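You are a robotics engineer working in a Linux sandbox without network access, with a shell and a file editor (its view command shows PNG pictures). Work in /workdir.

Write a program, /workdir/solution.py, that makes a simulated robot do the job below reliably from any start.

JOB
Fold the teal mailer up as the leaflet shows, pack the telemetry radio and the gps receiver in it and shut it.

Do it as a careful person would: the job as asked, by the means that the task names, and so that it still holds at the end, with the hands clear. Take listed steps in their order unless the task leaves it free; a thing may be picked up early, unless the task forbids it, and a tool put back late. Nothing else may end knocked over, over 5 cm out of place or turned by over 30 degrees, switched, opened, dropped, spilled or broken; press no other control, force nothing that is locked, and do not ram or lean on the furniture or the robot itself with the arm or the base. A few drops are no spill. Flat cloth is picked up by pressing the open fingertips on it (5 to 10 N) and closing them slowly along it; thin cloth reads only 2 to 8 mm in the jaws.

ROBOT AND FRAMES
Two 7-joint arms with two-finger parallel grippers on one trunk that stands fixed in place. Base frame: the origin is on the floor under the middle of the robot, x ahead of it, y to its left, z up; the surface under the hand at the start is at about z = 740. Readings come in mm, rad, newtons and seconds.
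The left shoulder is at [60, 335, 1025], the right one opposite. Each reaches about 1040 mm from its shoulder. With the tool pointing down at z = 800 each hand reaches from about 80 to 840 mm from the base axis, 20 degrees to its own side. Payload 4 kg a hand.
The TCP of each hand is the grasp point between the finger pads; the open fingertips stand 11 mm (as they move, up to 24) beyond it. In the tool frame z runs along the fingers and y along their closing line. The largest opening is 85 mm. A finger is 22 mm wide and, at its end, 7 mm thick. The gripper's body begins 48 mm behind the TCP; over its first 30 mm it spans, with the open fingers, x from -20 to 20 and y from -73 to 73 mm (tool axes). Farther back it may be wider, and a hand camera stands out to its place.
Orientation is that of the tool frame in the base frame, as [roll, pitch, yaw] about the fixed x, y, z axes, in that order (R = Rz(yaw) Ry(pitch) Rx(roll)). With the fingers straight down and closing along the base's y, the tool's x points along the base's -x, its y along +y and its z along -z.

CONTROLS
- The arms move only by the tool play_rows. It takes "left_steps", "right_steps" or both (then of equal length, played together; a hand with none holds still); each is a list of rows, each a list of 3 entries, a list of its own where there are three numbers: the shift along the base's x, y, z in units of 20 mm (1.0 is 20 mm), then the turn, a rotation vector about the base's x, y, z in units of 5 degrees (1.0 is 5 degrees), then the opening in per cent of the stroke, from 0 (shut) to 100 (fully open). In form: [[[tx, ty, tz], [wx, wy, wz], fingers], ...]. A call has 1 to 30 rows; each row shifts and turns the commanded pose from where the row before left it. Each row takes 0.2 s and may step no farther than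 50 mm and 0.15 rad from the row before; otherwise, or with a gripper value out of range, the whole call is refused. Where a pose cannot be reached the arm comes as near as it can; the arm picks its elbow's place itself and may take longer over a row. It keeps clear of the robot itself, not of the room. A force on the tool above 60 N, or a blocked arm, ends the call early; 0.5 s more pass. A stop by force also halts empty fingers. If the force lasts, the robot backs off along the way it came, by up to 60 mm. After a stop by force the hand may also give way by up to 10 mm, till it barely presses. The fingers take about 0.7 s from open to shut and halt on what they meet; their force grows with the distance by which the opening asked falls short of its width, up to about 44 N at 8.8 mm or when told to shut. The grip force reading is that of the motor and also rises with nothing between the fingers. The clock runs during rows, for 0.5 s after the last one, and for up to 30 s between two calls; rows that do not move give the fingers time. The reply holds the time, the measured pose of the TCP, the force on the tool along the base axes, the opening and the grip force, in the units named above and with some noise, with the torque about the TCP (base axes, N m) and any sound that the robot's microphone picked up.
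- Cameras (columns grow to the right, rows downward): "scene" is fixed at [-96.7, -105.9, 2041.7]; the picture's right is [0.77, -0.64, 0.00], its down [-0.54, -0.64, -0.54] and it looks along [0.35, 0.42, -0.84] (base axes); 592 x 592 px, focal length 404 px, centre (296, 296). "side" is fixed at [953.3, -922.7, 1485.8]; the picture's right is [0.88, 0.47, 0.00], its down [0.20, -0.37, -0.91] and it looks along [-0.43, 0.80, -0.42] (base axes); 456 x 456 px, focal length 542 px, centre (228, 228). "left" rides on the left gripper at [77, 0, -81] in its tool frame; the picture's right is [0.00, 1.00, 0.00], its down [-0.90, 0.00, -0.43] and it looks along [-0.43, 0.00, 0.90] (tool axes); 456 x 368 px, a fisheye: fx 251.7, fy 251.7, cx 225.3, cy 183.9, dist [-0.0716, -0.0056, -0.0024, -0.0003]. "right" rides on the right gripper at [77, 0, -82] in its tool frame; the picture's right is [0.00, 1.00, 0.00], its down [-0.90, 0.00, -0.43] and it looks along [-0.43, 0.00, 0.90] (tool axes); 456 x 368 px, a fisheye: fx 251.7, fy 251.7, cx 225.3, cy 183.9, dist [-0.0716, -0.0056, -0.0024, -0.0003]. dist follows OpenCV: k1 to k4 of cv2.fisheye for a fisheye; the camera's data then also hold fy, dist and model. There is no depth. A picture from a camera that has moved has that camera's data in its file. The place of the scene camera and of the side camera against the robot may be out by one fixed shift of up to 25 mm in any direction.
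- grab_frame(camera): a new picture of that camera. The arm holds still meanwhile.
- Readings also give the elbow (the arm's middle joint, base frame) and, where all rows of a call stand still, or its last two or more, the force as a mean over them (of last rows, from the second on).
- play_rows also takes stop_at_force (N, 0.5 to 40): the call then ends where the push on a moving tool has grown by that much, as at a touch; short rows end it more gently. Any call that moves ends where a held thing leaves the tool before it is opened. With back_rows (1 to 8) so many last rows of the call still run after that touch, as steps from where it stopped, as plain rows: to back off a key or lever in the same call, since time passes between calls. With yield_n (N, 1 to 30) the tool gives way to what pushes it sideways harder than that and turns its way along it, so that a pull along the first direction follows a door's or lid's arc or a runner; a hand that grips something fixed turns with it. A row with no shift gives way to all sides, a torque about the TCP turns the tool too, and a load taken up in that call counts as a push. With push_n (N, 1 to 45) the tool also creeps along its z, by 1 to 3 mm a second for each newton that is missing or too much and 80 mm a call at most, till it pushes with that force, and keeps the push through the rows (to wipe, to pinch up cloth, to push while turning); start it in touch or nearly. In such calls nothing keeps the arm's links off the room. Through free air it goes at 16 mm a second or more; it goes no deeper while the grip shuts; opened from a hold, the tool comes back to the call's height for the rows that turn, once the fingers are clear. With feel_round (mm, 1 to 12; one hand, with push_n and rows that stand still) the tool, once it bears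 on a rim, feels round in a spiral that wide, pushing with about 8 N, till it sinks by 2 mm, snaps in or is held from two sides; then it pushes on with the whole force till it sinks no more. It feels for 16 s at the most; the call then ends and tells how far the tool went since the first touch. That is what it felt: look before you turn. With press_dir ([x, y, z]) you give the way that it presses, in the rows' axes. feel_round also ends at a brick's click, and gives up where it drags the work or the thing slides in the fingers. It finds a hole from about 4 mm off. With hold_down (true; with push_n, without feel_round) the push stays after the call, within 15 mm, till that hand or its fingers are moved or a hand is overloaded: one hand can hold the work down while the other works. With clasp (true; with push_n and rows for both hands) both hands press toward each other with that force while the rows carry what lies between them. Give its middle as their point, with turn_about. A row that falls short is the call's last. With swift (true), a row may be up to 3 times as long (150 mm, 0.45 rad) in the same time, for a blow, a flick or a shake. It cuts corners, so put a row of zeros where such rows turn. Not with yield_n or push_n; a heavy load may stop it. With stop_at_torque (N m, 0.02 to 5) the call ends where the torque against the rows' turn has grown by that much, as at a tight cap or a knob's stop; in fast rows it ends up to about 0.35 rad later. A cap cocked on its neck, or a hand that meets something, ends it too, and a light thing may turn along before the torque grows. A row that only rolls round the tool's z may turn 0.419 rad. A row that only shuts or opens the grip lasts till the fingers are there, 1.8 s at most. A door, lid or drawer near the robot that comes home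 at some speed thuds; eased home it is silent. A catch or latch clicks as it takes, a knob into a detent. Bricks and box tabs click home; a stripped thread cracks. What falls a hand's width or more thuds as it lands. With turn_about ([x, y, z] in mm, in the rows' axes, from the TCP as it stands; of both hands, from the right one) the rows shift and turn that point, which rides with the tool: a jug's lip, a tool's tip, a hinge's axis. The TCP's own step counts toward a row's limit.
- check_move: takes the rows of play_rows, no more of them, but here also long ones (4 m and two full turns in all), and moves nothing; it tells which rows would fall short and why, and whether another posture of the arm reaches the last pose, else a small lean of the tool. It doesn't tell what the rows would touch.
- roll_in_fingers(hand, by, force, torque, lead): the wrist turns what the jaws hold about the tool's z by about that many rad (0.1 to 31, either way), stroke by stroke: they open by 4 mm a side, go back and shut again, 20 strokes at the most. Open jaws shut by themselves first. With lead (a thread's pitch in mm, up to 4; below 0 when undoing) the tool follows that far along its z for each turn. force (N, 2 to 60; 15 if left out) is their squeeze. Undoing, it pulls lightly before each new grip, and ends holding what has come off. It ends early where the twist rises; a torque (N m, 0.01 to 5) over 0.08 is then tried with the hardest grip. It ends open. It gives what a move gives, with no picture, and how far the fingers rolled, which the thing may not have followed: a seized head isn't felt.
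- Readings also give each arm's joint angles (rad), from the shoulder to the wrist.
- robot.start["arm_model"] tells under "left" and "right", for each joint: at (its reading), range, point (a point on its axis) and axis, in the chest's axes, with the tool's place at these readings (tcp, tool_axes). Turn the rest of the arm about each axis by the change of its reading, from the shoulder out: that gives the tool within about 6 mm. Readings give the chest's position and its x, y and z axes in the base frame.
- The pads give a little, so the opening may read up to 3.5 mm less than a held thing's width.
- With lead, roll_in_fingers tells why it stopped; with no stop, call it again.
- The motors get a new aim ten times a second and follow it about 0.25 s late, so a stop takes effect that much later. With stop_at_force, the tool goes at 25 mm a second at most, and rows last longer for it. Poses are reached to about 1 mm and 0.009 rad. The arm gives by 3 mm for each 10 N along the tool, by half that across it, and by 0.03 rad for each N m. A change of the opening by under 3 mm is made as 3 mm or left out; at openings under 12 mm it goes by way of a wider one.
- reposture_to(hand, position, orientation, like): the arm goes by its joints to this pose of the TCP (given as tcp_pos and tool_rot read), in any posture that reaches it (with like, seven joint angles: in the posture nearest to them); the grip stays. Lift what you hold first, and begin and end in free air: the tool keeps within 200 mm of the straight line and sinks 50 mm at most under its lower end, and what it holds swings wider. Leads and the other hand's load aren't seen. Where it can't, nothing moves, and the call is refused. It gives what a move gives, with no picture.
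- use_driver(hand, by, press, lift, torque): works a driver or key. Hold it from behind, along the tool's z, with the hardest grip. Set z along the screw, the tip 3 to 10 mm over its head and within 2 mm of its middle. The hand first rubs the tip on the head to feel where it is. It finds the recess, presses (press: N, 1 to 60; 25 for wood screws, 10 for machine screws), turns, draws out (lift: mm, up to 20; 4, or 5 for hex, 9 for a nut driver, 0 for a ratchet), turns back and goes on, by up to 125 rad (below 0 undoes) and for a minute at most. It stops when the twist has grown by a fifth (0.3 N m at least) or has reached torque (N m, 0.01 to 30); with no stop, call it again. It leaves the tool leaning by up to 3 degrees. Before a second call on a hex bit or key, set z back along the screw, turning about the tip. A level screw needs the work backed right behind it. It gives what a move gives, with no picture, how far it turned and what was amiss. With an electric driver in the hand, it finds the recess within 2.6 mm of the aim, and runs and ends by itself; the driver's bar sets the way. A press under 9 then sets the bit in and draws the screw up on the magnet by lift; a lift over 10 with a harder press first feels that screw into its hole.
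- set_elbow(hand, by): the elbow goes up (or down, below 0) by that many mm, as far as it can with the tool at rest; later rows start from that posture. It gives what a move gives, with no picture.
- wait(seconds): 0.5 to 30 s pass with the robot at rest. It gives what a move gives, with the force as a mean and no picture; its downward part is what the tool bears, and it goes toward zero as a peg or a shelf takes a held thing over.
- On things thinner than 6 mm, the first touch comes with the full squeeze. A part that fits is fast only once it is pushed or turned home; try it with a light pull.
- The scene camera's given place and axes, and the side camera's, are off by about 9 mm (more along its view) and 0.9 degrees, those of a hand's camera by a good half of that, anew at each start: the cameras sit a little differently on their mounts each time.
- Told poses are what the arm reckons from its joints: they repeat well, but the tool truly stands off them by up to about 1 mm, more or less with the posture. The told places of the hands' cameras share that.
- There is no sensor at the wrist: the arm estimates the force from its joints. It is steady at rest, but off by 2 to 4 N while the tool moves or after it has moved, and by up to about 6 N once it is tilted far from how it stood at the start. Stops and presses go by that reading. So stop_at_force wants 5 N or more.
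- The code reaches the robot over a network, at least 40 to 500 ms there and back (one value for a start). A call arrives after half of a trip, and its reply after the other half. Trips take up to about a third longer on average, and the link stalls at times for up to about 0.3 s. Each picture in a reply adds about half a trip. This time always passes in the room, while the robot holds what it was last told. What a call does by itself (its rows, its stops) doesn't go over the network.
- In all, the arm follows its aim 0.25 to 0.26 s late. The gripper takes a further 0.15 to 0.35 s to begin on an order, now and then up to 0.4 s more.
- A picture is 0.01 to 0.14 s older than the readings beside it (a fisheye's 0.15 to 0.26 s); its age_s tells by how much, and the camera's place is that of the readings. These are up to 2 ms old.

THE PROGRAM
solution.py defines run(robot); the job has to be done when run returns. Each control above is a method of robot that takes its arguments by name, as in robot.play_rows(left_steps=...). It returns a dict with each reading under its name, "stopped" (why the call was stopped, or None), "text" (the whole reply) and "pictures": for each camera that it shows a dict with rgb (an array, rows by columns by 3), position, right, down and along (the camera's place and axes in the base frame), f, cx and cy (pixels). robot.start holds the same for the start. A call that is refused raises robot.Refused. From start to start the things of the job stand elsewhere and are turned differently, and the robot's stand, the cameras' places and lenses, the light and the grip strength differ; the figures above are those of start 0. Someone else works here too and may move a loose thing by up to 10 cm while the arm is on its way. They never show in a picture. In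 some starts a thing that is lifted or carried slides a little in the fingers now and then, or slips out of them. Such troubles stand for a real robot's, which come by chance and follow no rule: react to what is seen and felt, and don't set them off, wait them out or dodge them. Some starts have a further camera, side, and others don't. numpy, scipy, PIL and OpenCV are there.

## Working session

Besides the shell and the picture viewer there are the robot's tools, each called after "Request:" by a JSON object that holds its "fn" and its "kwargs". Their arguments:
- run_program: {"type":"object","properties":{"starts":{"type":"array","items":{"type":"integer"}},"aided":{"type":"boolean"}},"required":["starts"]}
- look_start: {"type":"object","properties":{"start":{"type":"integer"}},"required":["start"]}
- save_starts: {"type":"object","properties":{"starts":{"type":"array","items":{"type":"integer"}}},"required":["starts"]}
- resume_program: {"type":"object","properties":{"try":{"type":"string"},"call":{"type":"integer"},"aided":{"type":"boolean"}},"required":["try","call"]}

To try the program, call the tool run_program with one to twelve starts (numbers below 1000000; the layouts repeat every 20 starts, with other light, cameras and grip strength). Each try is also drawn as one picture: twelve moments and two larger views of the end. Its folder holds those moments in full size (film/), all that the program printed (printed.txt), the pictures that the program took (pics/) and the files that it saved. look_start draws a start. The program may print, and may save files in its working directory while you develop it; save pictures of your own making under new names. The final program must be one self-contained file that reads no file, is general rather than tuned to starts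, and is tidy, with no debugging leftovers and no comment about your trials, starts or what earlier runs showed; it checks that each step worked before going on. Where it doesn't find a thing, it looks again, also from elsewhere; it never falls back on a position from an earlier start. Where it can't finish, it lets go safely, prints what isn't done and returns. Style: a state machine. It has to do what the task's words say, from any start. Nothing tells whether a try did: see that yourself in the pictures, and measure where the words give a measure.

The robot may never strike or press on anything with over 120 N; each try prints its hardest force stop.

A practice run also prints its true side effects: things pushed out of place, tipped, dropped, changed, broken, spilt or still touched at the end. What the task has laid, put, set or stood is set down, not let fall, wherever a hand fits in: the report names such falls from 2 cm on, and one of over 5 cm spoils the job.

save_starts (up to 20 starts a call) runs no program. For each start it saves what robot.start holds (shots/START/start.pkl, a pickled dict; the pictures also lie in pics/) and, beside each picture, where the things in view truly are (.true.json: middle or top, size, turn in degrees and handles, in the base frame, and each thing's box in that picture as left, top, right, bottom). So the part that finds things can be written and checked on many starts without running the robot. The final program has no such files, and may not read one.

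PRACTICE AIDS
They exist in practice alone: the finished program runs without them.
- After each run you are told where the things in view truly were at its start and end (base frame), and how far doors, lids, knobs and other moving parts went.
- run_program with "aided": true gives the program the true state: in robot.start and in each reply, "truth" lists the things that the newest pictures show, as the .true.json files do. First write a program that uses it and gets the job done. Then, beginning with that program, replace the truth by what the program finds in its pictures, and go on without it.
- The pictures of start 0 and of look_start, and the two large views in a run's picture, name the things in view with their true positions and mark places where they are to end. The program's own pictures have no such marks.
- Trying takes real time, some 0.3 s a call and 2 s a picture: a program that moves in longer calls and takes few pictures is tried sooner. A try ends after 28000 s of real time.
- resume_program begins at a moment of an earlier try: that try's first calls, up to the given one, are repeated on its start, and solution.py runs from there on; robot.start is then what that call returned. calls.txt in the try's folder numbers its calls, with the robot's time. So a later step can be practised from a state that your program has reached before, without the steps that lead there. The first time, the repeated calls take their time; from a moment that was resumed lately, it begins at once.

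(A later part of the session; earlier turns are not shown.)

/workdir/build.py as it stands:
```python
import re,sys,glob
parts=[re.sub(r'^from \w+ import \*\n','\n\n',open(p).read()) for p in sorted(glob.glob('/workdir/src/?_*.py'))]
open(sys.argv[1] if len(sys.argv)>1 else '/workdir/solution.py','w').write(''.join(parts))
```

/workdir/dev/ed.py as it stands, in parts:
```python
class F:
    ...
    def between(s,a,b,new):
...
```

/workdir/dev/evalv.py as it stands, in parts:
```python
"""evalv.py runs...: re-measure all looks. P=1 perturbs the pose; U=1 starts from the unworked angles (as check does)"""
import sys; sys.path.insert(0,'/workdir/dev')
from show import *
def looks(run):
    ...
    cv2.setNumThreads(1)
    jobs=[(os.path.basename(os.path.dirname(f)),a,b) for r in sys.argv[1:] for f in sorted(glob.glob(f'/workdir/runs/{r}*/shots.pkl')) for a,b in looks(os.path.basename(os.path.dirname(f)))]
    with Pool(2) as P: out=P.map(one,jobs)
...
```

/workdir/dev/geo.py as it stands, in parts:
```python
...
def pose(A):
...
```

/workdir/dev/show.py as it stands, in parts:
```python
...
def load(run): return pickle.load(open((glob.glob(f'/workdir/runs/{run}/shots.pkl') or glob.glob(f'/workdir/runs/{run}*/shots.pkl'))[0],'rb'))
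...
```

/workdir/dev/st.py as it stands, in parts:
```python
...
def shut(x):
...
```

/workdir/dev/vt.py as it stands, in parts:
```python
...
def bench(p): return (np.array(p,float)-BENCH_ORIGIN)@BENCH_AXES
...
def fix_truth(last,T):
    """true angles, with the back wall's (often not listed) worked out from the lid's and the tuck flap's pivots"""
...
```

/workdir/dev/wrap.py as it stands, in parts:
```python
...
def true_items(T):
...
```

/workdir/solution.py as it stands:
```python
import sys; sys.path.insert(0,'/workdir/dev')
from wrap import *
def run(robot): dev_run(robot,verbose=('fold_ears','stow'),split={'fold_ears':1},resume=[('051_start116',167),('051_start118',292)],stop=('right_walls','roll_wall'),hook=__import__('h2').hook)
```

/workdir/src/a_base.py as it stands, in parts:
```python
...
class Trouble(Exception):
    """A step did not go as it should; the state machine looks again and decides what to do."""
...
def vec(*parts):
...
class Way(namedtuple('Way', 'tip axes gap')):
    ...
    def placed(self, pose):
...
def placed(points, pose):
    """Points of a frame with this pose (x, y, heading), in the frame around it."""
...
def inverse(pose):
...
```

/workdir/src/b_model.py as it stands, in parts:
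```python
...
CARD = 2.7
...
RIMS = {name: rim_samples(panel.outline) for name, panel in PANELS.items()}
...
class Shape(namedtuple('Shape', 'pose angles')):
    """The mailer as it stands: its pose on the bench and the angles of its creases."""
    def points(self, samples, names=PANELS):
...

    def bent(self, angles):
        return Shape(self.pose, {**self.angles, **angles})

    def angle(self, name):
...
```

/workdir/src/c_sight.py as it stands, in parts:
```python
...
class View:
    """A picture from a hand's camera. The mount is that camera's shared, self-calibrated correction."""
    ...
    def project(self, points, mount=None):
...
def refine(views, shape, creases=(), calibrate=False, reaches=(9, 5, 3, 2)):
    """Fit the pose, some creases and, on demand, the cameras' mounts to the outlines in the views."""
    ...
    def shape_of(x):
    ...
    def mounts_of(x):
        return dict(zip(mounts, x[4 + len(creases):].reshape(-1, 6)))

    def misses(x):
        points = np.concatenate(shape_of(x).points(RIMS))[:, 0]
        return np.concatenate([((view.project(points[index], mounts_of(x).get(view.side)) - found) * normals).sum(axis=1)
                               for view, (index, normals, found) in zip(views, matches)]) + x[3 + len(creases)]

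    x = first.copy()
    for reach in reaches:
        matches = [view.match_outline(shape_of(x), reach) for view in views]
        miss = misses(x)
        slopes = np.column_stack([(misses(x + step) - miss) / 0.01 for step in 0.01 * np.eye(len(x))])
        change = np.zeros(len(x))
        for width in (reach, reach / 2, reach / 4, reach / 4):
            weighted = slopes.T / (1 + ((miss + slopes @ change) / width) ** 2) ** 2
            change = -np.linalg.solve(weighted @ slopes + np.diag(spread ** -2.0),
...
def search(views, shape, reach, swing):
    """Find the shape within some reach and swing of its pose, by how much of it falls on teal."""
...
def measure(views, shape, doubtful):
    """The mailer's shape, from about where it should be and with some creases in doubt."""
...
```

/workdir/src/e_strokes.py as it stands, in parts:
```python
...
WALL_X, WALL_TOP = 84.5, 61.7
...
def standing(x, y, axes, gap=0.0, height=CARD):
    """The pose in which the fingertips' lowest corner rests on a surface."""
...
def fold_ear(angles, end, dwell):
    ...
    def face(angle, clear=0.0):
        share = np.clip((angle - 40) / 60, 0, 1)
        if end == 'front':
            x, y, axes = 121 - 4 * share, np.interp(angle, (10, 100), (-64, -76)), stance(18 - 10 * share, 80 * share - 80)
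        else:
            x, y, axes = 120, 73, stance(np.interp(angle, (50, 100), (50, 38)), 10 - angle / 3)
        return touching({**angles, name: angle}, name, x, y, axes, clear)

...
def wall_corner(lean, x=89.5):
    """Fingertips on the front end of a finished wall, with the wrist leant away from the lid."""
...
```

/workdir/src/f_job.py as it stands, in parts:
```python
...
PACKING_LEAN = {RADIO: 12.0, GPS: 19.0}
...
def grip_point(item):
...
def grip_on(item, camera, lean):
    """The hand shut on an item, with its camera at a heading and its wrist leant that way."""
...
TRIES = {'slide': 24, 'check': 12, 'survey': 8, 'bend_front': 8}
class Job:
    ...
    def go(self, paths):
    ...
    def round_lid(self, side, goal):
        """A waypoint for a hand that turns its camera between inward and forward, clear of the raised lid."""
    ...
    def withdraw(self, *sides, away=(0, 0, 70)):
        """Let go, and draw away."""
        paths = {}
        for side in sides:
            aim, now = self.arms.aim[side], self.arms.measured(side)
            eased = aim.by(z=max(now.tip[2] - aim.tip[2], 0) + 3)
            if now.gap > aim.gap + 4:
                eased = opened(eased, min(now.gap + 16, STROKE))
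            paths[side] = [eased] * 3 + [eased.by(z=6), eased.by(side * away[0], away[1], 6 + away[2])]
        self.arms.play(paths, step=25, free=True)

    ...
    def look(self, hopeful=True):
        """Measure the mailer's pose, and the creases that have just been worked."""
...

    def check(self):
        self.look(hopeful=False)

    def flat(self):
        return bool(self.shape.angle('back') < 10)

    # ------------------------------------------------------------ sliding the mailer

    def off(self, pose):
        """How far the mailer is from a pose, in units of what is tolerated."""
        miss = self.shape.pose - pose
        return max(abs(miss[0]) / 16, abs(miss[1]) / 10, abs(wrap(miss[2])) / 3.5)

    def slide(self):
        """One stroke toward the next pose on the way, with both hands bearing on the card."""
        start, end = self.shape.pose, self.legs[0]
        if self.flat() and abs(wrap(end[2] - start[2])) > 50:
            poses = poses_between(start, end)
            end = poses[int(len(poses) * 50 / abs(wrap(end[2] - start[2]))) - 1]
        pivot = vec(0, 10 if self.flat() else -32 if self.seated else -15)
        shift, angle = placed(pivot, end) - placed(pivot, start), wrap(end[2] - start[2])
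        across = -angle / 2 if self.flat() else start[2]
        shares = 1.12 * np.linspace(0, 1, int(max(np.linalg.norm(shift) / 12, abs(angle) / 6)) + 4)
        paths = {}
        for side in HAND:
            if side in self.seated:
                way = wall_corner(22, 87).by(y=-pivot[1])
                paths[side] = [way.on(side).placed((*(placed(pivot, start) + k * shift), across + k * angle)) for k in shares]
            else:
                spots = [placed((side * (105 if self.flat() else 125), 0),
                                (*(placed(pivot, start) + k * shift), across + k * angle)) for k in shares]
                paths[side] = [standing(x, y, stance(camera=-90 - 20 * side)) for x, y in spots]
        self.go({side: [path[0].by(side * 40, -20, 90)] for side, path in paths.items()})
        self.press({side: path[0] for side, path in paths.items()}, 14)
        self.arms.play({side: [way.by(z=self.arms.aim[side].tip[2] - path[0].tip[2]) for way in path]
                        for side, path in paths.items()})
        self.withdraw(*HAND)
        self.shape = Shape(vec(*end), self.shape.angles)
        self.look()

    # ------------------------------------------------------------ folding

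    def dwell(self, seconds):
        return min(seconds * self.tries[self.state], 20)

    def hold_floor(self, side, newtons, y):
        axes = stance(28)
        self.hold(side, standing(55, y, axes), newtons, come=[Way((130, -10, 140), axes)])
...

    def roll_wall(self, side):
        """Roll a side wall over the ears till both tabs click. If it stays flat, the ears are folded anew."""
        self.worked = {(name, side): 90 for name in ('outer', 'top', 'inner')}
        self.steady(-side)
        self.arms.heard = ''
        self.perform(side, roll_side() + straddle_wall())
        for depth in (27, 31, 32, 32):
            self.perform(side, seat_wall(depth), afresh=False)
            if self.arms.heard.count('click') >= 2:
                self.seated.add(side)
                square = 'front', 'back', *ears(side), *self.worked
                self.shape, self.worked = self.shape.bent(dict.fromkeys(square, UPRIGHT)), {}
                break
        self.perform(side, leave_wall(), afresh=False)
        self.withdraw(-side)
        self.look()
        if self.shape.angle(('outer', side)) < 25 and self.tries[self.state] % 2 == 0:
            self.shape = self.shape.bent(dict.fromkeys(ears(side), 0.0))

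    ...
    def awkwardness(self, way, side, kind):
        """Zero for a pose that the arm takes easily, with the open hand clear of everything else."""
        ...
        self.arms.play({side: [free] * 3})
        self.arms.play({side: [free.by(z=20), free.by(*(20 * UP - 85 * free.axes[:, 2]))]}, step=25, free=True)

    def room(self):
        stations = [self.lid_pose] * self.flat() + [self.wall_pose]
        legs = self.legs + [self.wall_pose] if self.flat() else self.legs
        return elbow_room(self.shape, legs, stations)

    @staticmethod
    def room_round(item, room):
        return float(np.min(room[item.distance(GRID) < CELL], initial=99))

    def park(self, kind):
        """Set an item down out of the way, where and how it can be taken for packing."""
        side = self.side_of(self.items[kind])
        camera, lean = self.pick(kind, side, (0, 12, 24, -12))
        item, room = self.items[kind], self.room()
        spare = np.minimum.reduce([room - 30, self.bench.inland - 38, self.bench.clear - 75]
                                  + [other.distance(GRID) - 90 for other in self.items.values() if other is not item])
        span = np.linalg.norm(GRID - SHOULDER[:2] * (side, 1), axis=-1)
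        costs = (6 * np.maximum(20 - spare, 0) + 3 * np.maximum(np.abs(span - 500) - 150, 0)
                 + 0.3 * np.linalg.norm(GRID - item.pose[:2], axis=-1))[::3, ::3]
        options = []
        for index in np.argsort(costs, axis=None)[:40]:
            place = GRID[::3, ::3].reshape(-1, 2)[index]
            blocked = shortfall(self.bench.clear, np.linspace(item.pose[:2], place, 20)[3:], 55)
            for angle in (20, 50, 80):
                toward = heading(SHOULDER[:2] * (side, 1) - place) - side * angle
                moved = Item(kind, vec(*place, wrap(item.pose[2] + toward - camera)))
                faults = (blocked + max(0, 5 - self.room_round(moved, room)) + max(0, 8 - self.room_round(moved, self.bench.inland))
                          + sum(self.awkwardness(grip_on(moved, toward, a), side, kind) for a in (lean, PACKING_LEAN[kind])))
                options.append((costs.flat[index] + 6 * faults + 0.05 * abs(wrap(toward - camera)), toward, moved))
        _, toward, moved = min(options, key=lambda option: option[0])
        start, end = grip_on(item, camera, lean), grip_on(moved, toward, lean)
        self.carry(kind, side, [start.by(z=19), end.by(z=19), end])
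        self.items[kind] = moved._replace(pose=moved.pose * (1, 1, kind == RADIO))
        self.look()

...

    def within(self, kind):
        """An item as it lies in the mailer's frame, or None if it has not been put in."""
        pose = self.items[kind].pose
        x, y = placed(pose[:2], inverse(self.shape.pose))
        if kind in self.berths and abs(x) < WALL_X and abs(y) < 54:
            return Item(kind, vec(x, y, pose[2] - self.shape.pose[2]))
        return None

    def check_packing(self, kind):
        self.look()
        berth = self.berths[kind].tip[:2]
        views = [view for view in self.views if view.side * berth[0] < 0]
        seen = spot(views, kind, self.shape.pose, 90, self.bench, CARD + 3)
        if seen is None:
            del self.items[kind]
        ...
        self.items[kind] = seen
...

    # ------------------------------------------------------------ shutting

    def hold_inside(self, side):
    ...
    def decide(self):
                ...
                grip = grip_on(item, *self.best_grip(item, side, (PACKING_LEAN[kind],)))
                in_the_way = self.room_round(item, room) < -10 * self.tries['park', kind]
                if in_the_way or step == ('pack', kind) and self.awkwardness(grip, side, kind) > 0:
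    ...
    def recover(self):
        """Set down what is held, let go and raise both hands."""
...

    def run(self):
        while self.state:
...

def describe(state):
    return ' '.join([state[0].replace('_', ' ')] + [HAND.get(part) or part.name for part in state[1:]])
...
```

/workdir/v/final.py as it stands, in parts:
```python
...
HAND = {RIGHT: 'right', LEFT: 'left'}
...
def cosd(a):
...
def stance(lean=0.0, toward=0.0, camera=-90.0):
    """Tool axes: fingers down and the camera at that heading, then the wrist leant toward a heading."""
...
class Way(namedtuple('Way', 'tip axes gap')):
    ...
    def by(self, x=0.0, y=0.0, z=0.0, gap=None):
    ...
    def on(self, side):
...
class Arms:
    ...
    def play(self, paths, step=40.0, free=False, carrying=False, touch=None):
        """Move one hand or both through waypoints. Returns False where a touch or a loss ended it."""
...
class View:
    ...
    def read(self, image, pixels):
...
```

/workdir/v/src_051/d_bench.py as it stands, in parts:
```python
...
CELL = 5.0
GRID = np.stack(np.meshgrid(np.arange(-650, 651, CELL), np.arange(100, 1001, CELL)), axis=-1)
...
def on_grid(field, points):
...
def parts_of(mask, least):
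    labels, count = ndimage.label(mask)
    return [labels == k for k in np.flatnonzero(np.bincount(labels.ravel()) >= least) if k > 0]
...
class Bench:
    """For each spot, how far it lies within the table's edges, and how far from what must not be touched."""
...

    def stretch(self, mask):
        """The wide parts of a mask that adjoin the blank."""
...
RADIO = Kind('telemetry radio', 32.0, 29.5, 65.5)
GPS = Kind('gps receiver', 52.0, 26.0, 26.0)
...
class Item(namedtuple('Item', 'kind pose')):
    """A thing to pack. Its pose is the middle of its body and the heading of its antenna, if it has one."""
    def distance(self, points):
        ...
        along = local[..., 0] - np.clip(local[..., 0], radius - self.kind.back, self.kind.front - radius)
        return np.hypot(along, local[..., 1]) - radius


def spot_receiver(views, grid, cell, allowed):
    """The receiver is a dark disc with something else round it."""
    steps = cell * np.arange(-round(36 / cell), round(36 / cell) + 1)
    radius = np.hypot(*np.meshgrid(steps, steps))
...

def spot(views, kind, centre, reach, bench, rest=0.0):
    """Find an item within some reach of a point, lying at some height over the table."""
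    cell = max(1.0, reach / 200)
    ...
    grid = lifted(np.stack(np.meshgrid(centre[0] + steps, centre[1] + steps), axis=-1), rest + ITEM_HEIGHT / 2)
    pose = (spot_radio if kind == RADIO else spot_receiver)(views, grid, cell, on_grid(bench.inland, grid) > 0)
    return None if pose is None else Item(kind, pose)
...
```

Request:
{"fn": "resume_program", "kwargs": {"try": "051_start118", "call": 292, "aided": true}}

```text
start 118: the program ran to its end; ended at 850 s after 168 calls; force stops 0; side effects: ml radio was dropped, not set down; telemetry radio was let fall 5 cm into its place; gps receiver was let fall 3 cm into its place; picture: runs/056_start118/film.png
truly, at the start (base frame, mm): teal mailer middle [336.0, 109.0, 741.0], turned -67.0 degrees; telemetry radio middle [403.0, 397.0, 748.0], turned 40.0 degrees; teal mailer inside top [339.0, 111.0, 743.0], turned -67.0 degrees; gps receiver middle [549.0, -101.0, 748.0], turned 52.0 degrees; teal mailer right back ear middle [454.0, 41.0, 741.0], turned to 0.0 degrees (shut 90.0, open 0.0); teal mailer right wall top middle [395.0, -30.0, 741.0], turned to 0.0 degrees (shut 90.0, open 0.0); teal mailer right inner wall middle [407.0, -59.0, 741.0], turned to 0.0 degrees (shut 90.0, open 0.0); teal mailer right outer wall middle [382.0, 0.0, 741.0], turned to -0.0 degrees (shut 90.0, open 0.0); teal mailer right lid wing middle [527.0, 83.0, 741.0], turned to 0.0 degrees (shut 90.0, open 0.0); teal mailer right front ear middle [303.0, -23.0, 741.0], turned to -0.0 degrees (shut 90.0, open 0.0); teal mailer back wall middle [413.0, 142.0, 741.0], turned to -0.0 degrees (shut 90.0, open 0.0); teal mailer lid middle [488.0, 174.0, 741.0], turned to -0.0 degrees (shut 90.0, open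 0.0); teal mailer front wall middle [259.0, 76.0, 741.0], turned to 0.0 degrees (shut 90.0, open 0.0); teal mailer tuck flap middle [560.0, 205.0, 741.0], turned to -0.0 degrees (shut 90.0, open 0.0); teal mailer left lid wing middle [450.0, 265.0, 741.0], turned to 0.0 degrees (shut 90.0, open 0.0); teal mailer left back ear middle [368.0, 241.0, 741.0], turned to 0.0 degrees (shut 90.0, open 0.0)
truly, at the end (base frame, mm): teal mailer middle [503.0, 1.0, 741.0], turned -93.0 degrees; telemetry radio middle [515.0, 19.0, 759.0], turned 30.0 degrees; teal mailer inside top [507.0, 1.0, 743.0], turned -93.0 degrees; gps receiver middle [512.0, -66.0, 769.0], turned 0.0 degrees; teal mailer left lid wing middle [563.0, 96.0, 853.0], turned to 0.2 degrees (shut 90.0, open 0.0); teal mailer right lid wing middle [555.0, -101.0, 853.0], turned to -7.7 degrees (shut 90.0, open 0.0); teal mailer tuck flap middle [548.0, -2.0, 930.0], turned to 19.5 degrees (shut 90.0, open 0.0); teal mailer left wall top middle [508.0, 86.0, 801.0], turned to 88.7 degrees (shut 90.0, open 0.0); teal mailer right wall top middle [498.0, -84.0, 800.0], turned to 91.6 degrees (shut 90.0, open 0.0); teal mailer left outer wall middle [508.0, 89.0, 771.0], turned to 89.5 degrees (shut 90.0, open 0.0); teal mailer right outer wall middle [498.0, -87.0, 771.0], turned to 89.5 degrees (shut 90.0, open 0.0); teal mailer lid middle [557.0, -2.0, 853.0], turned to 1.0 degrees (shut 90.0, open 0.0); teal mailer left back ear middle [538.0, 84.0, 770.0], turned to 89.5 degrees (shut 90.0, open 0.0); teal mailer right back ear middle [529.0, -86.0, 770.0], turned to 89.5 degrees (shut 90.0, open 0.0); teal mailer left inner wall middle [508.0, 82.0, 772.0], turned to 90.6 degrees (shut 90.0, open 0.0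); teal mailer right inner wall middle [499.0, -80.0, 771.0], turned to 87.7 degrees (shut 90.0, open 0.0)
truly, parts that move: teal mailer right back ear turns from 90 (shut) to 0 (open) degrees: 0 at the start, -17.9 to 163.6 on the way, 89.5 at the end; teal mailer right wall top turns from 90 (shut) to 0 (open) degrees: 0 at the start, 0 to 92.7 on the way, 91.6 at the end; teal mailer right inner wall turns from 90 (shut) to 0 (open) degrees: 0 at the start, 0 to 133.4 on the way, 87.7 at the end; teal mailer right outer wall turns from 90 (shut) to 0 (open) degrees: -0 at the start, -0 to 90.5 on the way, 89.5 at the end; teal mailer right lid wing turns from 90 (shut) to 0 (open) degrees: 0 at the start, -19.9 to 0.1 on the way, -7.7 at the end; teal mailer right front ear turns from 90 (shut) to 0 (open) degrees: -0 at the start, -19.1 to 167.6 on the way, 89.5 at the end; teal mailer back wall turns from 90 (shut) to 0 (open) degrees: -0 at the start, -0 to 144.3 on the way, 89.4 at the end; teal mailer lid turns from 90 (shut) to 0 (open) degrees: -0 at the start, -0 to 12 on the way, 1 at the end
pack telemetry radio: test slip
pack gps receiver: test slip
Not done: "survey" keeps failing, so the mailer is left unfinished.
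```

```bash
cd /workdir; cut -c1-120 runs/055_start116/log.txt | sed -n 22,48p; cut -c1-170 runs/056_start118/log.txt | head -28; python3 - <<'X'
import sys; sys.path.insert(0,'dev')
from show import *
S=load('056_start118'); print([(s['n'],s['state'][0][:3]) for s in S][:44])
X
```

```text
    #192 l(-113,36,26) F(0,-3,-2) w0.0  |0,1,0
    #193 l(-174,16,95) F(0,0,-2) w0.0  |-1,1,0
    #194 l(-141,-86,89) F(1,-1,-1) w0.0  |-1,1,0
    #195 l(-121,-77,9) F(1,-1,0) w0.0  |-1,1,0
    #196 l(-121,-67,10) F(2,-1,-1) w0.0 LFE=-1 |-1,1,0
    #197 l(-124,-56,12) F(1,-3,-2) w0.0 LFE=17 |-1,1,0
    #198 l(-122,-43,16) F(1,-1,-2) w0.0 LFE=37 |-1,1,0
    #199 l(-113,-32,20) F(-2,-2,-2) w0.0 F=86 LFE=60 |-1,1,0
    #200 l(-100,-25,24) F(-1,-2,-1) w0.0 LFE=86 |-1,1,0
    #201 l(-89,-23,26) F(-2,0,-1) w0.0 LFE=108 |-1,1,0
    #202 l(-80,-22,27) F(-1,-2,-2) w0.0 F=83 LFE=123 |-1,1,0
    #203 l(-70,-25,26) F(-2,-1,-1) w0.0 F=80 LFE=138 |-1,1,0
    #204 l(-62,-30,26) F(0,-1,-2) w0.0 F=77 LFE=151 |-1,1,0
    #205 l(-57,-36,25) F(0,0,-2) w0.0 F=73 LFE=162 |-1,1,0
    #206  |-1,1,0
    #207 l(-65,-28,26) F(-1,0,-1) w0.0 LFE=144 |-1,1,0
    #208 l(-78,-23,27) F(0,-1,-1) w0.0 LFE=122 |-1,1,0
    #209 l(-90,-23,27) F(1,-1,-2) w0.0 LFE=104 |-1,1,0
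    #210 l(-104,-26,23) F(1,-2,-1) w0.0 LFE=94 |-1,1,0
    #211 l(-114,-32,21) F(1,-1,-3) w0.0  |-1,1,0
    #212 l(-144,-42,100) F(-2,0,-4) w0.0  |-1,1,0
    #215 l(-191,-29,256) F(-1,-1,-4) w85.0  |0,0,0
    #216 l(-191,-28,257) F(1,-1,-3) w85.0  |0,0,0
  look pose(-1.9,519.6,-2.9) err(0.1,0.4,0.0) F=74/73? B=65/66 LFE=95/93 LBE=97/93 cpu2.3
#220 415s right walls left 
final 415s B=66 F=73 LBE=93 LFE=93 LI=20 LID=2 LO=0 LT=0 LW=0 RBE=-4 RFE=-7 RI=19 RO=0 RT=0 RW=0 T=18
resumed 292 ('pack', Kind(name='telemetry radio', width=32.0, back=29.5, front=65.5))
  picked cam300 lean12 w31.9 tel(-396,415,120) err(-1,3,0) z8 t0 gps(250,640,0) err(0,0,0) z8 t0
  TROUBLE Trouble('test slip')
  look pose(-2.2,502.9,-3.3) err(-1.0,0.9,0.0)  cpu0.3
#305 619s survey 
  look pose(-2.8,503.3,-3.1) err(-1.7,1.3,0.2)  cpu0.4
  survey pose(-2.8,503.3,-3.1) err(-1.7,1.3,0.2)  gps(251,640,0) err(1,0,0) z8 t0 lid 1 (0,350,-6) wall (0,495,0)
#321 639s survey 
  look pose(-2.3,502.8,-3.3) err(-1.2,0.8,0.0)  cpu0.4
  survey pose(-2.3,502.8,-3.3) err(-1.2,0.8,0.0)  gps(250,640,0) err(0,0,0) z8 t0 tel(-43,499,-65) in(-40,-6,-62) err(20,-30,3) z19 t90 lid 1 (0,350,-6) wall (0,495,0)
#337 660s stow telemetry radio 
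    #338 r(90,-32,129) F(0,-1,4) w0.0 RBE=89 RT=91 RI=87 RO=89 RW=-7 RFE=89 B=89 F=89 T=19 LBE=89 LI=90 LT=88 LO=89 LFE=89 |1,-1,0
    #343 l(-37,-14,93) F(0,-1,0) w0.0  |1,-1,0
    #344 r(88,-32,69) F(0,-2,7) w0.0 l(-36,-15,38) F(-1,-2,3) w0.0  |1,0,0 stopped in row 2 (left hand): touch
  look pose(-1.7,503.4,-3.3) err(-0.7,1.0,0.1)  cpu0.3
  astray gps(250,640,0) err(0,0,0) z8 t0 tel(-54,499,123) in(-52,-8,126) err(-11,0,8) z19 t90
#352 696s stow telemetry radio 
    #353 r(88,-32,130) F(-1,-1,4) w0.0  |1,-1,0
    #358 l(-57,-1,93) F(-2,-2,0) w0.0  |1,0,0
    #359 r(89,-32,69) F(1,-2,7) w0.0 l(-56,-1,36) F(-1,-2,1) w0.0  |0,0,0 stopped in row 2 (left hand): touch
  look pose(-1.8,504.0,-3.1) err(-0.8,0.8,0.1)  cpu0.3
  packed gps(250,640,0) err(0,0,0) z8 t0 tel(-16,500,124) in(-14,-5,127) err(-7,0,4) z19 t90
#367 732s pack gps receiver 
  picked cam-120 lean19 w51.7 gps(249,639,0) err(0,-2,0) z8 t0 tel(-16,500,124) in(-14,-5,127) err(-7,0,4) z19 t90
  TROUBLE Trouble('test slip')
  look pose(-1.8,504.5,-3.1) err(-0.8,1.3,0.1)  cpu0.3
#380 755s survey 
  look pose(-1.8,503.9,-3.2) err(-0.8,0.7,0.0)  cpu0.3
[(295, 'pac'), (304, 'che'), (305, 'che'), (311, 'sur'), (312, 'sur'), (314, 'sur'), (315, 'sur'), (317, 'sur'), (318, 'sur'), (320, 'sur'), (321, 'sur'), (327, 'sur'), (328, 'sur'), (330, 'sur'), (331, 'sur'), (333, 'sur'), (334, 'sur'), (336, 'sur'), (337, 'sur'), (351, 'sto'), (352, 'sto'), (366, 'sto'), (367, 'sto'), (370, 'pac'), (379, 'che'), (380, 'che'), (386, 'sur'), (387, 'sur'), (389, 'sur'), (390, 'sur'), (392, 'sur'), (393, 'sur'), (395, 'sur'), (396, 'sur'), (402, 'sur'), (403, 'sur'), (405, 'sur'), (406, 'sur'), (408, 'sur'), (409, 'sur'), (411, 'sur'), (412, 'sur'), (418, 'sur'), (419, 'sur')]
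```

```bash
cd /workdir; K=1.0 python3 dev/show.py 056_start118 304 305 314 379 380 389
```

```text
(no output)
```

View /workdir/v/a.png

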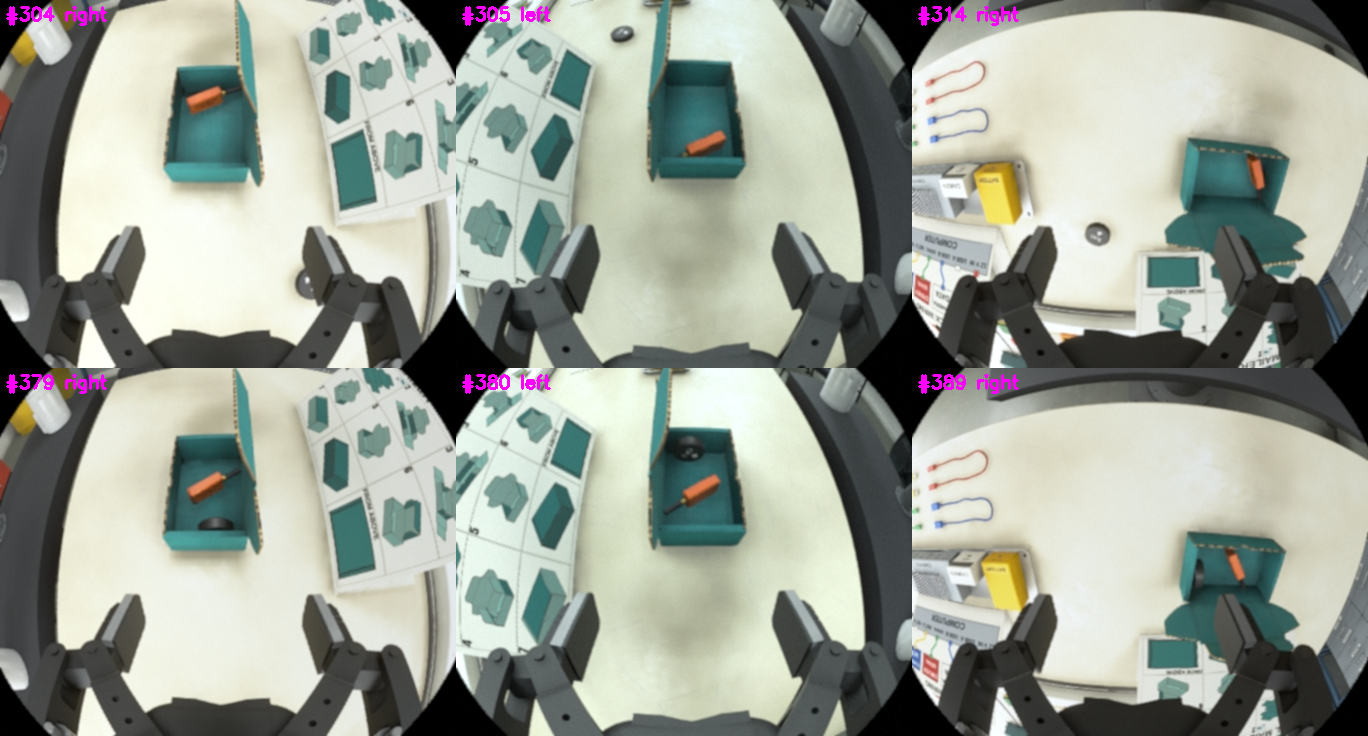

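```bash
cd /workdir; python3 - <<'X'
import sys; sys.path.insert(0,'dev'); from ed import F
with F('src/f_job.py') as f:
    f.rep('''    def check(self):
        self.look(hopeful=False)
''','''    def check(self):
        self.look(hopeful=False)
        for kind in set(self.berths) - set(self.packed):
            self.find_inside(kind)

    def find_inside(self, kind):
        """Each hand sees the far half of the mailer's floor. Returns whether the item is there."""
        for view in self.views:
            seen = spot([view], kind, self.shape.pose, 110, self.bench, CARD + 3)
            if seen and view.side * placed(seen.pose[:2], inverse(self.shape.pose))[0] < 8:
                self.items[kind] = seen
                return True
        return False
''')
    f.between("        self.look()\n        berth = self.berths[kind].tip[:2]","    # ------------------------------------------------------------ shutting",'''        self.look()
        if not self.find_inside(kind):
            del self.items[kind]
            raise Trouble(f'the {kind.name} is not seen in the mailer')
        inside, leeway = self.within(kind), 11 + 5 * self.tries['stow', kind] ** 2
        if inside and np.linalg.norm(grip_point(inside) - self.berths[kind].tip[:2]) < leeway:
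            self.packed[kind] = inside

''')
    f.rep("abs(x) < WALL_X and abs(y) < 54","abs(x) < 98 and abs(y) < 64")
X
cat > dev/t3.py <<'X'
import sys; sys.path.insert(0,'/workdir/dev')
from evalv import *
for r in sys.argv[1:]:
  for f in sorted(glob.glob(f'/workdir/runs/{r}*/shots.pkl')):
    run=os.path.basename(os.path.dirname(f)); st=pickle.load(open(f.replace('shots','states'),'rb')); bench=pickle.loads(st[max(st)])['job']['bench']; out=[]
    for a,b in looks(run):
        if a['state'][0] not in('pack','stow','check') and a['state']!=('roll_wall',1): continue
        p,A,fresh=fix_truth({**a['truth'],**b['truth']},b['T']); T=true_items(b['T'])
        for kind in(RADIO,GPS):
            c=placed(T[kind][0][:2],inverse(p)); isin=abs(c[0])<85 and abs(c[1])<55; got=None
            for s in(a,b):
                seen=spot([View(s['pic'],s['side'],s['mount'])],kind,p,110,bench,CARD+3)
                if seen and s['side']*placed(seen.pose[:2],inverse(p))[0]<8: got=seen; break
            if got is None and isin: out.append(f'#{a["n"]} MISS {kind.name[:3]}')
            elif got is not None:
                e=np.linalg.norm(placed((18.0*(kind==RADIO),0),got.pose)-T[kind][0][:2])
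                if e>6 or not isin: out.append(f'#{a["n"]} {kind.name[:3]} {"" if isin else "FALSE"} e{e:.0f} at{ii(placed(got.pose[:2],inverse(p)))}')
    print(run,*out)
X
python3 dev/t3.py 044 051 054 056
```

```text
044_start10
044_start11
044_start12
044_start13
044_start2 #280 gps FALSE e457 at(82,-112) #292 gps FALSE e457 at(82,-112)
044_start3
044_start4
044_start5
044_start6
044_start9
051_start102 #283 gps FALSE e456 at(82,-116) #296 gps FALSE e456 at(82,-116)
051_start111
051_start114
051_start115
051_start116
051_start117 #442 MISS tel #442 MISS gps
051_start118
051_start119
054_start102 #296 tel  e43 at(-63,23) #296 gps FALSE e455 at(84,-115) #327 gps FALSE e455 at(83,-115)
056_start118 #304 tel  e10 at(-55,-9) #351 tel  e11 at(-53,-7) #366 tel  e7 at(-15,-4) #379 tel  e7 at(-15,-4) #379 gps  e21 at(88,12)
```

```bash
cd /workdir; python3 - <<'X'
import sys; sys.path.insert(0,'dev'); from ed import F
with F('src/d_bench.py') as f:
    f.rep('''def spot(views, kind, centre, reach, bench, rest=0.0):
    """Find an item within some reach of a point, lying at some height over the table."""''','''def spot(views, kind, centre, reach, place, rest=0.0):
    """Find an item on the bench or in the mailer, within some reach of a point and at some height."""''')
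    f.rep("on_grid(bench.inland, grid) > 0)","place.holds(grid))")
    f.rep('''    def stretch(self, mask):''','''    def holds(self, points):
        return on_grid(self.inland, points) > 0

    def stretch(self, mask):''')
with F('src/b_model.py') as f:
    f.rep('''    def bent(self, angles):''','''    def holds(self, points):
        """Whether points lie over the floor or the walls round it."""
        return (np.abs(placed(np.asarray(points)[..., :2], inverse(self.pose))) < (98, 64)).all(axis=-1)

    def bent(self, angles):''')
with F('src/f_job.py') as f:
    f.rep("self.shape.pose, 110, self.bench, CARD + 3)","self.shape.pose, 130, self.shape, CARD + 3)")
    f.between("    def within(self, kind):","    def check_packing",'''    def within(self, kind):
        """An item as it lies in the mailer's frame, or None if it has not been put in."""
        pose = self.items[kind].pose
        if kind in self.berths and self.shape.holds(pose):
            return Item(kind, vec(*placed(pose[:2], inverse(self.shape.pose)), pose[2] - self.shape.pose[2]))
        return None

''')
with F('dev/t3.py') as f: f.rep("p,110,bench,","p,130,Shape(p,{}),")
X
python3 dev/t3.py 044 051 054 056 | grep '#'; ./dv "verbose=('stow',),resume=[('051_start118',292)],hook=__import__('h2').hook"
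```

```text
051_start117 #442 MISS tel #442 MISS gps
054_start102 #296 tel  e43 at(-63,23)
056_start118 #304 tel  e10 at(-55,-9) #351 tel  e11 at(-53,-7) #366 tel  e7 at(-15,-4) #379 tel  e7 at(-15,-4) #379 gps  e22 at(88,12)
```

Request:
{"fn": "resume_program", "kwargs": {"try": "051_start118", "call": 292, "aided": true}}

```text
start 118: the program ran to its end; ended at 870 s after 130 calls; force stops 0; side effects: ml radio was dropped, not set down; ml puck was dropped, not set down; telemetry radio was let fall 5 cm into its place; gps receiver was let fall 7 cm into its place; picture: runs/057_start118/film.png
truly, at the start (base frame, mm): teal mailer middle [336.0, 109.0, 741.0], turned -67.0 degrees; telemetry radio middle [403.0, 397.0, 748.0], turned 40.0 degrees; teal mailer inside top [339.0, 111.0, 743.0], turned -67.0 degrees; gps receiver middle [549.0, -101.0, 748.0], turned 52.0 degrees; teal mailer right back ear middle [454.0, 41.0, 741.0], turned to 0.0 degrees (shut 90.0, open 0.0); teal mailer right wall top middle [395.0, -30.0, 741.0], turned to 0.0 degrees (shut 90.0, open 0.0); teal mailer right inner wall middle [407.0, -59.0, 741.0], turned to 0.0 degrees (shut 90.0, open 0.0); teal mailer right outer wall middle [382.0, 0.0, 741.0], turned to -0.0 degrees (shut 90.0, open 0.0); teal mailer right lid wing middle [527.0, 83.0, 741.0], turned to 0.0 degrees (shut 90.0, open 0.0); teal mailer right front ear middle [303.0, -23.0, 741.0], turned to -0.0 degrees (shut 90.0, open 0.0); teal mailer back wall middle [413.0, 142.0, 741.0], turned to -0.0 degrees (shut 90.0, open 0.0); teal mailer lid middle [488.0, 174.0, 741.0], turned to -0.0 degrees (shut 90.0, open 0.0); teal mailer front wall middle [259.0, 76.0, 741.0],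 turned to 0.0 degrees (shut 90.0, open 0.0); teal mailer tuck flap middle [560.0, 205.0, 741.0], turned to -0.0 degrees (shut 90.0, open 0.0); teal mailer left lid wing middle [450.0, 265.0, 741.0], turned to 0.0 degrees (shut 90.0, open 0.0); teal mailer left back ear middle [368.0, 241.0, 741.0], turned to 0.0 degrees (shut 90.0, open 0.0)
truly, at the end (base frame, mm): teal mailer middle [499.0, 5.0, 741.0], turned -91.0 degrees; telemetry radio middle [509.0, 24.0, 759.0], turned 38.0 degrees; gps receiver middle [512.0, -19.0, 751.0], turned -50.0 degrees; teal mailer right wall top middle [497.0, -80.0, 800.0], turned to 91.5 degrees (shut 90.0, open 0.0); teal mailer left wall top middle [501.0, 90.0, 801.0], turned to 88.7 degrees (shut 90.0, open 0.0); teal mailer right outer wall middle [497.0, -84.0, 771.0], turned to 89.5 degrees (shut 90.0, open 0.0); teal mailer left outer wall middle [501.0, 94.0, 771.0], turned to 89.5 degrees (shut 90.0, open 0.0); teal mailer right lid wing middle [498.0, -67.0, 777.0], turned to 103.3 degrees (shut 90.0, open 0.0); teal mailer right inner wall middle [497.0, -76.0, 771.0], turned to 87.8 degrees (shut 90.0, open 0.0); teal mailer left lid wing middle [502.0, 78.0, 777.0], turned to 100.4 degrees (shut 90.0, open 0.0); teal mailer left inner wall middle [501.0, 86.0, 772.0], turned to 90.6 degrees (shut 90.0, open 0.0); teal mailer lid middle [500.0, 5.0, 798.0], turned to 91.2 degrees (shut 90.0, open 0.0); teal mailer back wall middle [553.0, 4.0, 771.0], turned to 91.2 degrees (shut 90.0, open 0.0); teal mailer tuck flap middle [448.0, 6.0, 770.0], turned to 88.3 degrees (shut 90.0, open 0.0); teal mailer front wall middle [445.0, 6.0, 771.0], turned to 89.2 degrees (shut 90.0, open 0.0); leaflet middle [790.0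, 38.0, 873.0], turned -92.0 degrees
truly, parts that move: teal mailer right back ear turns from 90 (shut) to 0 (open) degrees: 0 at the start, 0 to 0 on the way, 0 at the end; teal mailer right wall top turns from 90 (shut) to 0 (open) degrees: 0 at the start, 0 to 91.6 on the way, 91.5 at the end; teal mailer right inner wall turns from 90 (shut) to 0 (open) degrees: 0 at the start, 0 to 87.8 on the way, 87.8 at the end; teal mailer right outer wall turns from 90 (shut) to 0 (open) degrees: -0 at the start, -0 to 90.4 on the way, 89.5 at the end; teal mailer right lid wing turns from 90 (shut) to 0 (open) degrees: 0 at the start, -7.7 to 172 on the way, 103.3 at the end; teal mailer right front ear turns from 90 (shut) to 0 (open) degrees: -0 at the start, -0 to -0 on the way, -0 at the end; teal mailer back wall turns from 90 (shut) to 0 (open) degrees: -0 at the start, -0 to 91.3 on the way, 91.2 at the end; teal mailer lid turns from 90 (shut) to 0 (open) degrees: -0 at the start, -1.4 to 91.2 on the way, 91.2 at the end
pack telemetry radio: test slip
pack gps receiver: test slip
The mailer is folded, packed and shut.
```

```bash
cd /workdir; grep -E '^#|astray|packed' runs/057_start118/log.txt | cut -c1-140; cat > dev/lint.py <<'X'
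import ast,sys,re,collections
src=open(sys.argv[1]).read(); tree=ast.parse(src)
defs=set(); uses=collections.Counter()
for n in ast.walk(tree):
    if isinstance(n,(ast.FunctionDef,ast.ClassDef)): defs.add(n.name)
    if isinstance(n,ast.Name): (uses.update([n.id]) if isinstance(n.ctx,ast.Load) else defs.add(n.id))
    if isinstance(n,ast.Attribute): (uses.update([n.attr]) if isinstance(n.ctx,ast.Load) else defs.add(n.attr))
    if isinstance(n,ast.Constant) and isinstance(n.value,str): uses.update([n.value])
    if isinstance(n,ast.alias): defs.add(n.asname or n.name)
print('unused',sorted(d for d in defs if not uses[d] and not d.startswith('_')))
for f in ast.walk(tree):
    if isinstance(f,ast.FunctionDef):
        names={n.id for n in ast.walk(f) if isinstance(n,ast.Name) and isinstance(n.ctx,ast.Load)}
        st={n.id for n in ast.walk(f) if isinstance(n,ast.Name) and isinstance(n.ctx,ast.Store)}|{a.arg for a in f.args.args}
        if st-names-{'_','self'}: print(f.name,'unused locals',st-names-{'_','self'})
print('long',[(i+1,len(l)) for i,l in enumerate(src.split('\n')) if len(l)>120], len(src.split('\n')),'lines')
X
python3 build.py v/final.py; python3 dev/lint.py v/final.py; awk 'length>120{print FILENAME":"FNR": "$0}' src/*.py
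```

```text
#305 619s stow telemetry radio 
  packed gps(250,640,0) err(0,0,0) z8 t0 tel(-14,500,130) in(-12,-3,133) err(-7,-1,5) z19 t90
#320 656s pack gps receiver 
#333 678s stow gps receiver 
  packed tel(-14,500,130) in(-12,-3,133) err(-6,-1,6) z19 t90 gps(24,518,0) in(25,16,3) err(3,2,0) z11 t180
#348 715s fold first wing 
#367 754s fold wing and tuck 
#398 819s shut lid 
#415 853s press lid 
#422 870s END 
unused []
parts_of unused locals {'count'}
long [(257, 124), (354, 123), (363, 123), (366, 122), (444, 121), (517, 121), (878, 123), (1107, 122), (1132, 123), (1290, 126), (1496, 132), (1497, 125), (1511, 121), (1640, 127)] 1702 lines
src/b_model.py:28:                 ('wing', 'lid', [(77, 115.3), (94, 121.5), (109, 133), (120, 147.5), (127, 163), (127, 193.5), (77, 211)])):
src/c_sight.py:19:         self.orange = (red - blue > 0.3 * (high + 20)) & (np.abs(green - blue - 0.44 * (red - blue)) < 0.28 * (red - blue))
src/c_sight.py:28:         local = ((points - self.place) @ self.axes - mount[:3]) @ Rotation.from_rotvec(mount[3:], degrees=True).as_matrix()
src/c_sight.py:31:         return self.centre + self.focal * local[..., :2] * (angle * np.polyval(self.lens, angle ** 2) / radius)[..., None]
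src/c_sight.py:109:         return np.concatenate([((view.project(points[index], mounts_of(x).get(view.side)) - found) * normals).sum(axis=1)
src/c_sight.py:182:         return refine(views, seen, [name for name in doubtful if name in chain or seen.angle(name) > 2], reaches=reaches)
src/e_strokes.py:107:             x, y, axes = 121 - 4 * share, np.interp(angle, (10, 100), (-64, -76)), stance(18 - 10 * share, 80 * share - 80)
src/f_job.py:37:         balls += [(0, sign * (way.gap / 2 + 2), 10, 10), (0, sign * (way.gap / 2 + 15), -28, 18), (0, sign * 48, -68, 21)]
src/f_job.py:62:         self.arms.play({side: self.round_lid(side, path[0]) + path + path[-1:] for side, path in paths.items()}, free=True)
src/f_job.py:220:                 paths[side] = [way.on(side).placed((*(placed(pivot, start) + k * shift), across + k * angle)) for k in shares]
src/f_job.py:426:                 faults = (blocked + max(0, 5 - self.room_round(moved, room)) + max(0, 8 - self.room_round(moved, self.bench.inland))
src/f_job.py:427:                           + sum(self.awkwardness(grip_on(moved, toward, a), side, kind) for a in (lean, PACKING_LEAN[kind])))
src/f_job.py:441:             berth = standing(25.5, 3 + 3 * cosd(camera - item.pose[2]), stance(lean, -124, -124), kind.width, CARD + 3.5)
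src/f_job.py:570:         steps += [(('reopen_lid',), angle('lid') + angle('tuck') > 150), (('press_lid',), self.lid_home and angle('lid') > 85)]
```

```bash
cd /workdir; python3 - <<'X'
import sys; sys.path.insert(0,'dev'); from ed import F
with F('src/b_model.py') as f:
    f.rep("('wing', 'lid', [(77, 115.3), (94, 121.5), (109, 133), (120, 147.5), (127, 163), (127, 193.5), (77, 211)])):",
          "('wing', 'lid', [(77, 115.3), (94, 121.5), (109, 133), (120, 147.5), (127, 163), (127, 193.5),\n                                 (77, 211)])):")
with F('src/c_sight.py') as f:
    f.rep("        self.orange = (red - blue > 0.3 * (high + 20)) & (np.abs(green - blue - 0.44 * (red - blue)) < 0.28 * (red - blue))\n",
          "        warmth = red - blue\n        self.orange = (warmth > 0.3 * (high + 20)) & (np.abs(green - blue - 0.44 * warmth) < 0.28 * warmth)\n")
    f.rep("        local = ((points - self.place) @ self.axes - mount[:3]) @ Rotation.from_rotvec(mount[3:], degrees=True).as_matrix()\n",
          "        twist = Rotation.from_rotvec(mount[3:], degrees=True).as_matrix()\n        local = ((points - self.place) @ self.axes - mount[:3]) @ twist\n")
    f.rep("        return self.centre + self.focal * local[..., :2] * (angle * np.polyval(self.lens, angle ** 2) / radius)[..., None]\n",
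          "        scale = angle * np.polyval(self.lens, angle ** 2) / radius\n        return self.centre + self.focal * local[..., :2] * scale[..., None]\n")
    f.between("        points = np.concatenate(shape_of(x).points(RIMS))[:, 0]","    x = first.copy()","""        points, trial = np.concatenate(shape_of(x).points(RIMS))[:, 0], mounts_of(x)
        return np.concatenate([((view.project(points[index], trial.get(view.side)) - found) * normals).sum(axis=1)
                               for view, (index, normals, found) in zip(views, matches)]) + x[3 + len(creases)]

""")
    f.rep("        return refine(views, seen, [name for name in doubtful if name in chain or seen.angle(name) > 2], reaches=reaches)\n",
          "        creases = [name for name in doubtful if name in chain or seen.angle(name) > 2]\n        return refine(views, seen, creases, reaches=reaches)\n")
with F('src/d_bench.py') as f:
    f.rep("labels, count = ndimage.label(mask)","labels = ndimage.label(mask)[0]")
with F('src/e_strokes.py') as f:
    f.rep("""        share = np.clip((angle - 40) / 60, 0, 1)
        if end == 'front':
            x, y, axes = 121 - 4 * share, np.interp(angle, (10, 100), (-64, -76)), stance(18 - 10 * share, 80 * share - 80)
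""","""        if end == 'front':
            share = np.clip((angle - 40) / 60, 0, 1)
            x, y = 121 - 4 * share, np.interp(angle, (10, 100), (-64, -76))
            axes = stance(18 - 10 * share, 80 * share - 80)
""")
with F('src/f_job.py') as f:
    f.rep("        balls += [(0, sign * (way.gap / 2 + 2), 10, 10), (0, sign * (way.gap / 2 + 15), -28, 18), (0, sign * 48, -68, 21)]\n",
          "        balls += [(0, sign * (way.gap / 2 + 2), 10, 10), (0, sign * (way.gap / 2 + 15), -28, 18),\n                  (0, sign * 48, -68, 21)]\n")
    f.rep("        self.arms.play({side: self.round_lid(side, path[0]) + path + path[-1:] for side, path in paths.items()}, free=True)\n",
          "        paths = {side: self.round_lid(side, path[0]) + path + path[-1:] for side, path in paths.items()}\n        self.arms.play(paths, free=True)\n")
    f.between("        paths = {}\n        for side in HAND:\n            if side in self.seated:","        self.go({side: [path[0].by(side * 40","""        poses = [(*(placed(pivot, start) + k * shift), across + k * angle) for k in shares]
        paths = {}
        for side in HAND:
            if side in self.seated:
                paths[side] = [wall_corner(22, 87).by(y=-pivot[1]).on(side).placed(pose) for pose in poses]
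            else:
                spots = [placed((side * (105 if self.flat() else 125), 0), pose) for pose in poses]
                paths[side] = [standing(x, y, stance(camera=-90 - 20 * side)) for x, y in spots]
""")
    f.between("                faults = (blocked + max(0, 5","                options.append","""                faults = blocked + max(0, 5 - moved.least(room)) + max(0, 8 - moved.least(self.bench.inland))
                faults += sum(self.awkwardness(grip_on(moved, toward, tilt), side, kind)
                              for tilt in (lean, PACKING_LEAN[kind]))
""")
    f.rep("""    @staticmethod
    def room_round(item, room):
        return float(np.min(room[item.distance(GRID) < CELL], initial=99))

""","")
    f.rep("self.room_round(item, room) < -10","item.least(room) < -10")
    f.rep("""            berth = standing(25.5, 3 + 3 * cosd(camera - item.pose[2]), stance(lean, -124, -124), kind.width, CARD + 3.5)
            berth = berth.on(side)
""","""            y = 3 + 3 * cosd(camera - item.pose[2])
            berth = standing(25.5, y, stance(lean, -124, -124), kind.width, CARD + 3.5).on(side)
""")
    f.rep("        steps += [(('reopen_lid',), angle('lid') + angle('tuck') > 150), (('press_lid',), self.lid_home and angle('lid') > 85)]\n",
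          "        steps += [(('reopen_lid',), angle('lid') + angle('tuck') > 150),\n                  (('press_lid',), self.lid_home and angle('lid') > 85)]\n")
    f.between("    def run(self):","def describe",'''    def outstanding(self):
        parts = [] if len(self.seated) == 2 else ['folding the mailer']
        parts += [f'packing the {kind.name}' for kind in (RADIO, GPS) if kind not in self.packed]
        return ', '.join(parts + ['shutting the lid'])

    def run(self):
        while self.state:
            self.tries[self.state] += 1
            if self.tries[self.state] > TRIES.get(self.state[0], 5):
                print(f'"{describe(self.state)}" keeps failing. Not done: {self.outstanding()}.')
                return
            print(describe(self.state))
            try:
                getattr(self, self.state[0])(*self.state[1:])
                self.state = self.decide()
            except Trouble as trouble:
                print(f'  {trouble}')
                self.recover()
                self.state = ('survey',) if self.bench is None or self.state[0] in ('survey', 'check') else ('check',)
        print('The mailer is folded, packed and shut.')


''')
with F('src/d_bench.py') as f:
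    f.rep('''        return np.hypot(along, local[..., 1]) - radius
''','''        return np.hypot(along, local[..., 1]) - radius

    def least(self, field):
        """The least value of a field over the bench under the item."""
        return float(np.min(field[self.distance(GRID) < CELL], initial=99))
''')
X
grep -n room_round dev/*.py; python3 build.py v/final.py; python3 dev/lint.py v/final.py; python3 - <<'X'
import sys; sys.path.insert(0,'dev')
from show import *
S=load('051_start118')
for col in (0,128,255):
  for a in ([s for s in S if s['state'][0]=='pack'][1:3], S[:6]):
    V=[View({**s['pic'],'rgb':s['pic']['rgb']*0+col},s['side'],s['mount'].copy()) for s in a]
    for fn in (lambda: measure(V,a[0]['shape'],{'lid'}), lambda: refine(V,search(V,Shape(vec(0,500,0),{}),340,180).shape,calibrate=True)[1:], lambda: spot(V,RADIO,(0,500),130,a[0]['shape']), lambda: spot(V,GPS,(0,500),130,a[0]['shape']), lambda: Bench(V,a[0]['shape']) and 'bench'):
        try: print(fn(),end='; ')
        except Trouble as t: print('T',end='; ')
    print()
X
```

```text
unused []
long [] 1717 lines
T; (0, 0.0); None; None; T; 
T; (0, 0.0); None; None; T; 
T; (0, 0.0); None; None; bench; 
T; (0, 0.0); None; None; bench; 
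T; (0, 0.0); None; None; bench; 
T; (0, 0.0); None; None; bench; 
```

```bash
cd /workdir; python3 build.py; cp solution.py v/cand1.py; python3 -c "import ast;ast.parse(open('solution.py').read())"; ls runs/051_start118
```

```text
calls.txt
film
film.png
log.txt
pics
printed.txt
shots.pkl
solution.py
states.pkl
```

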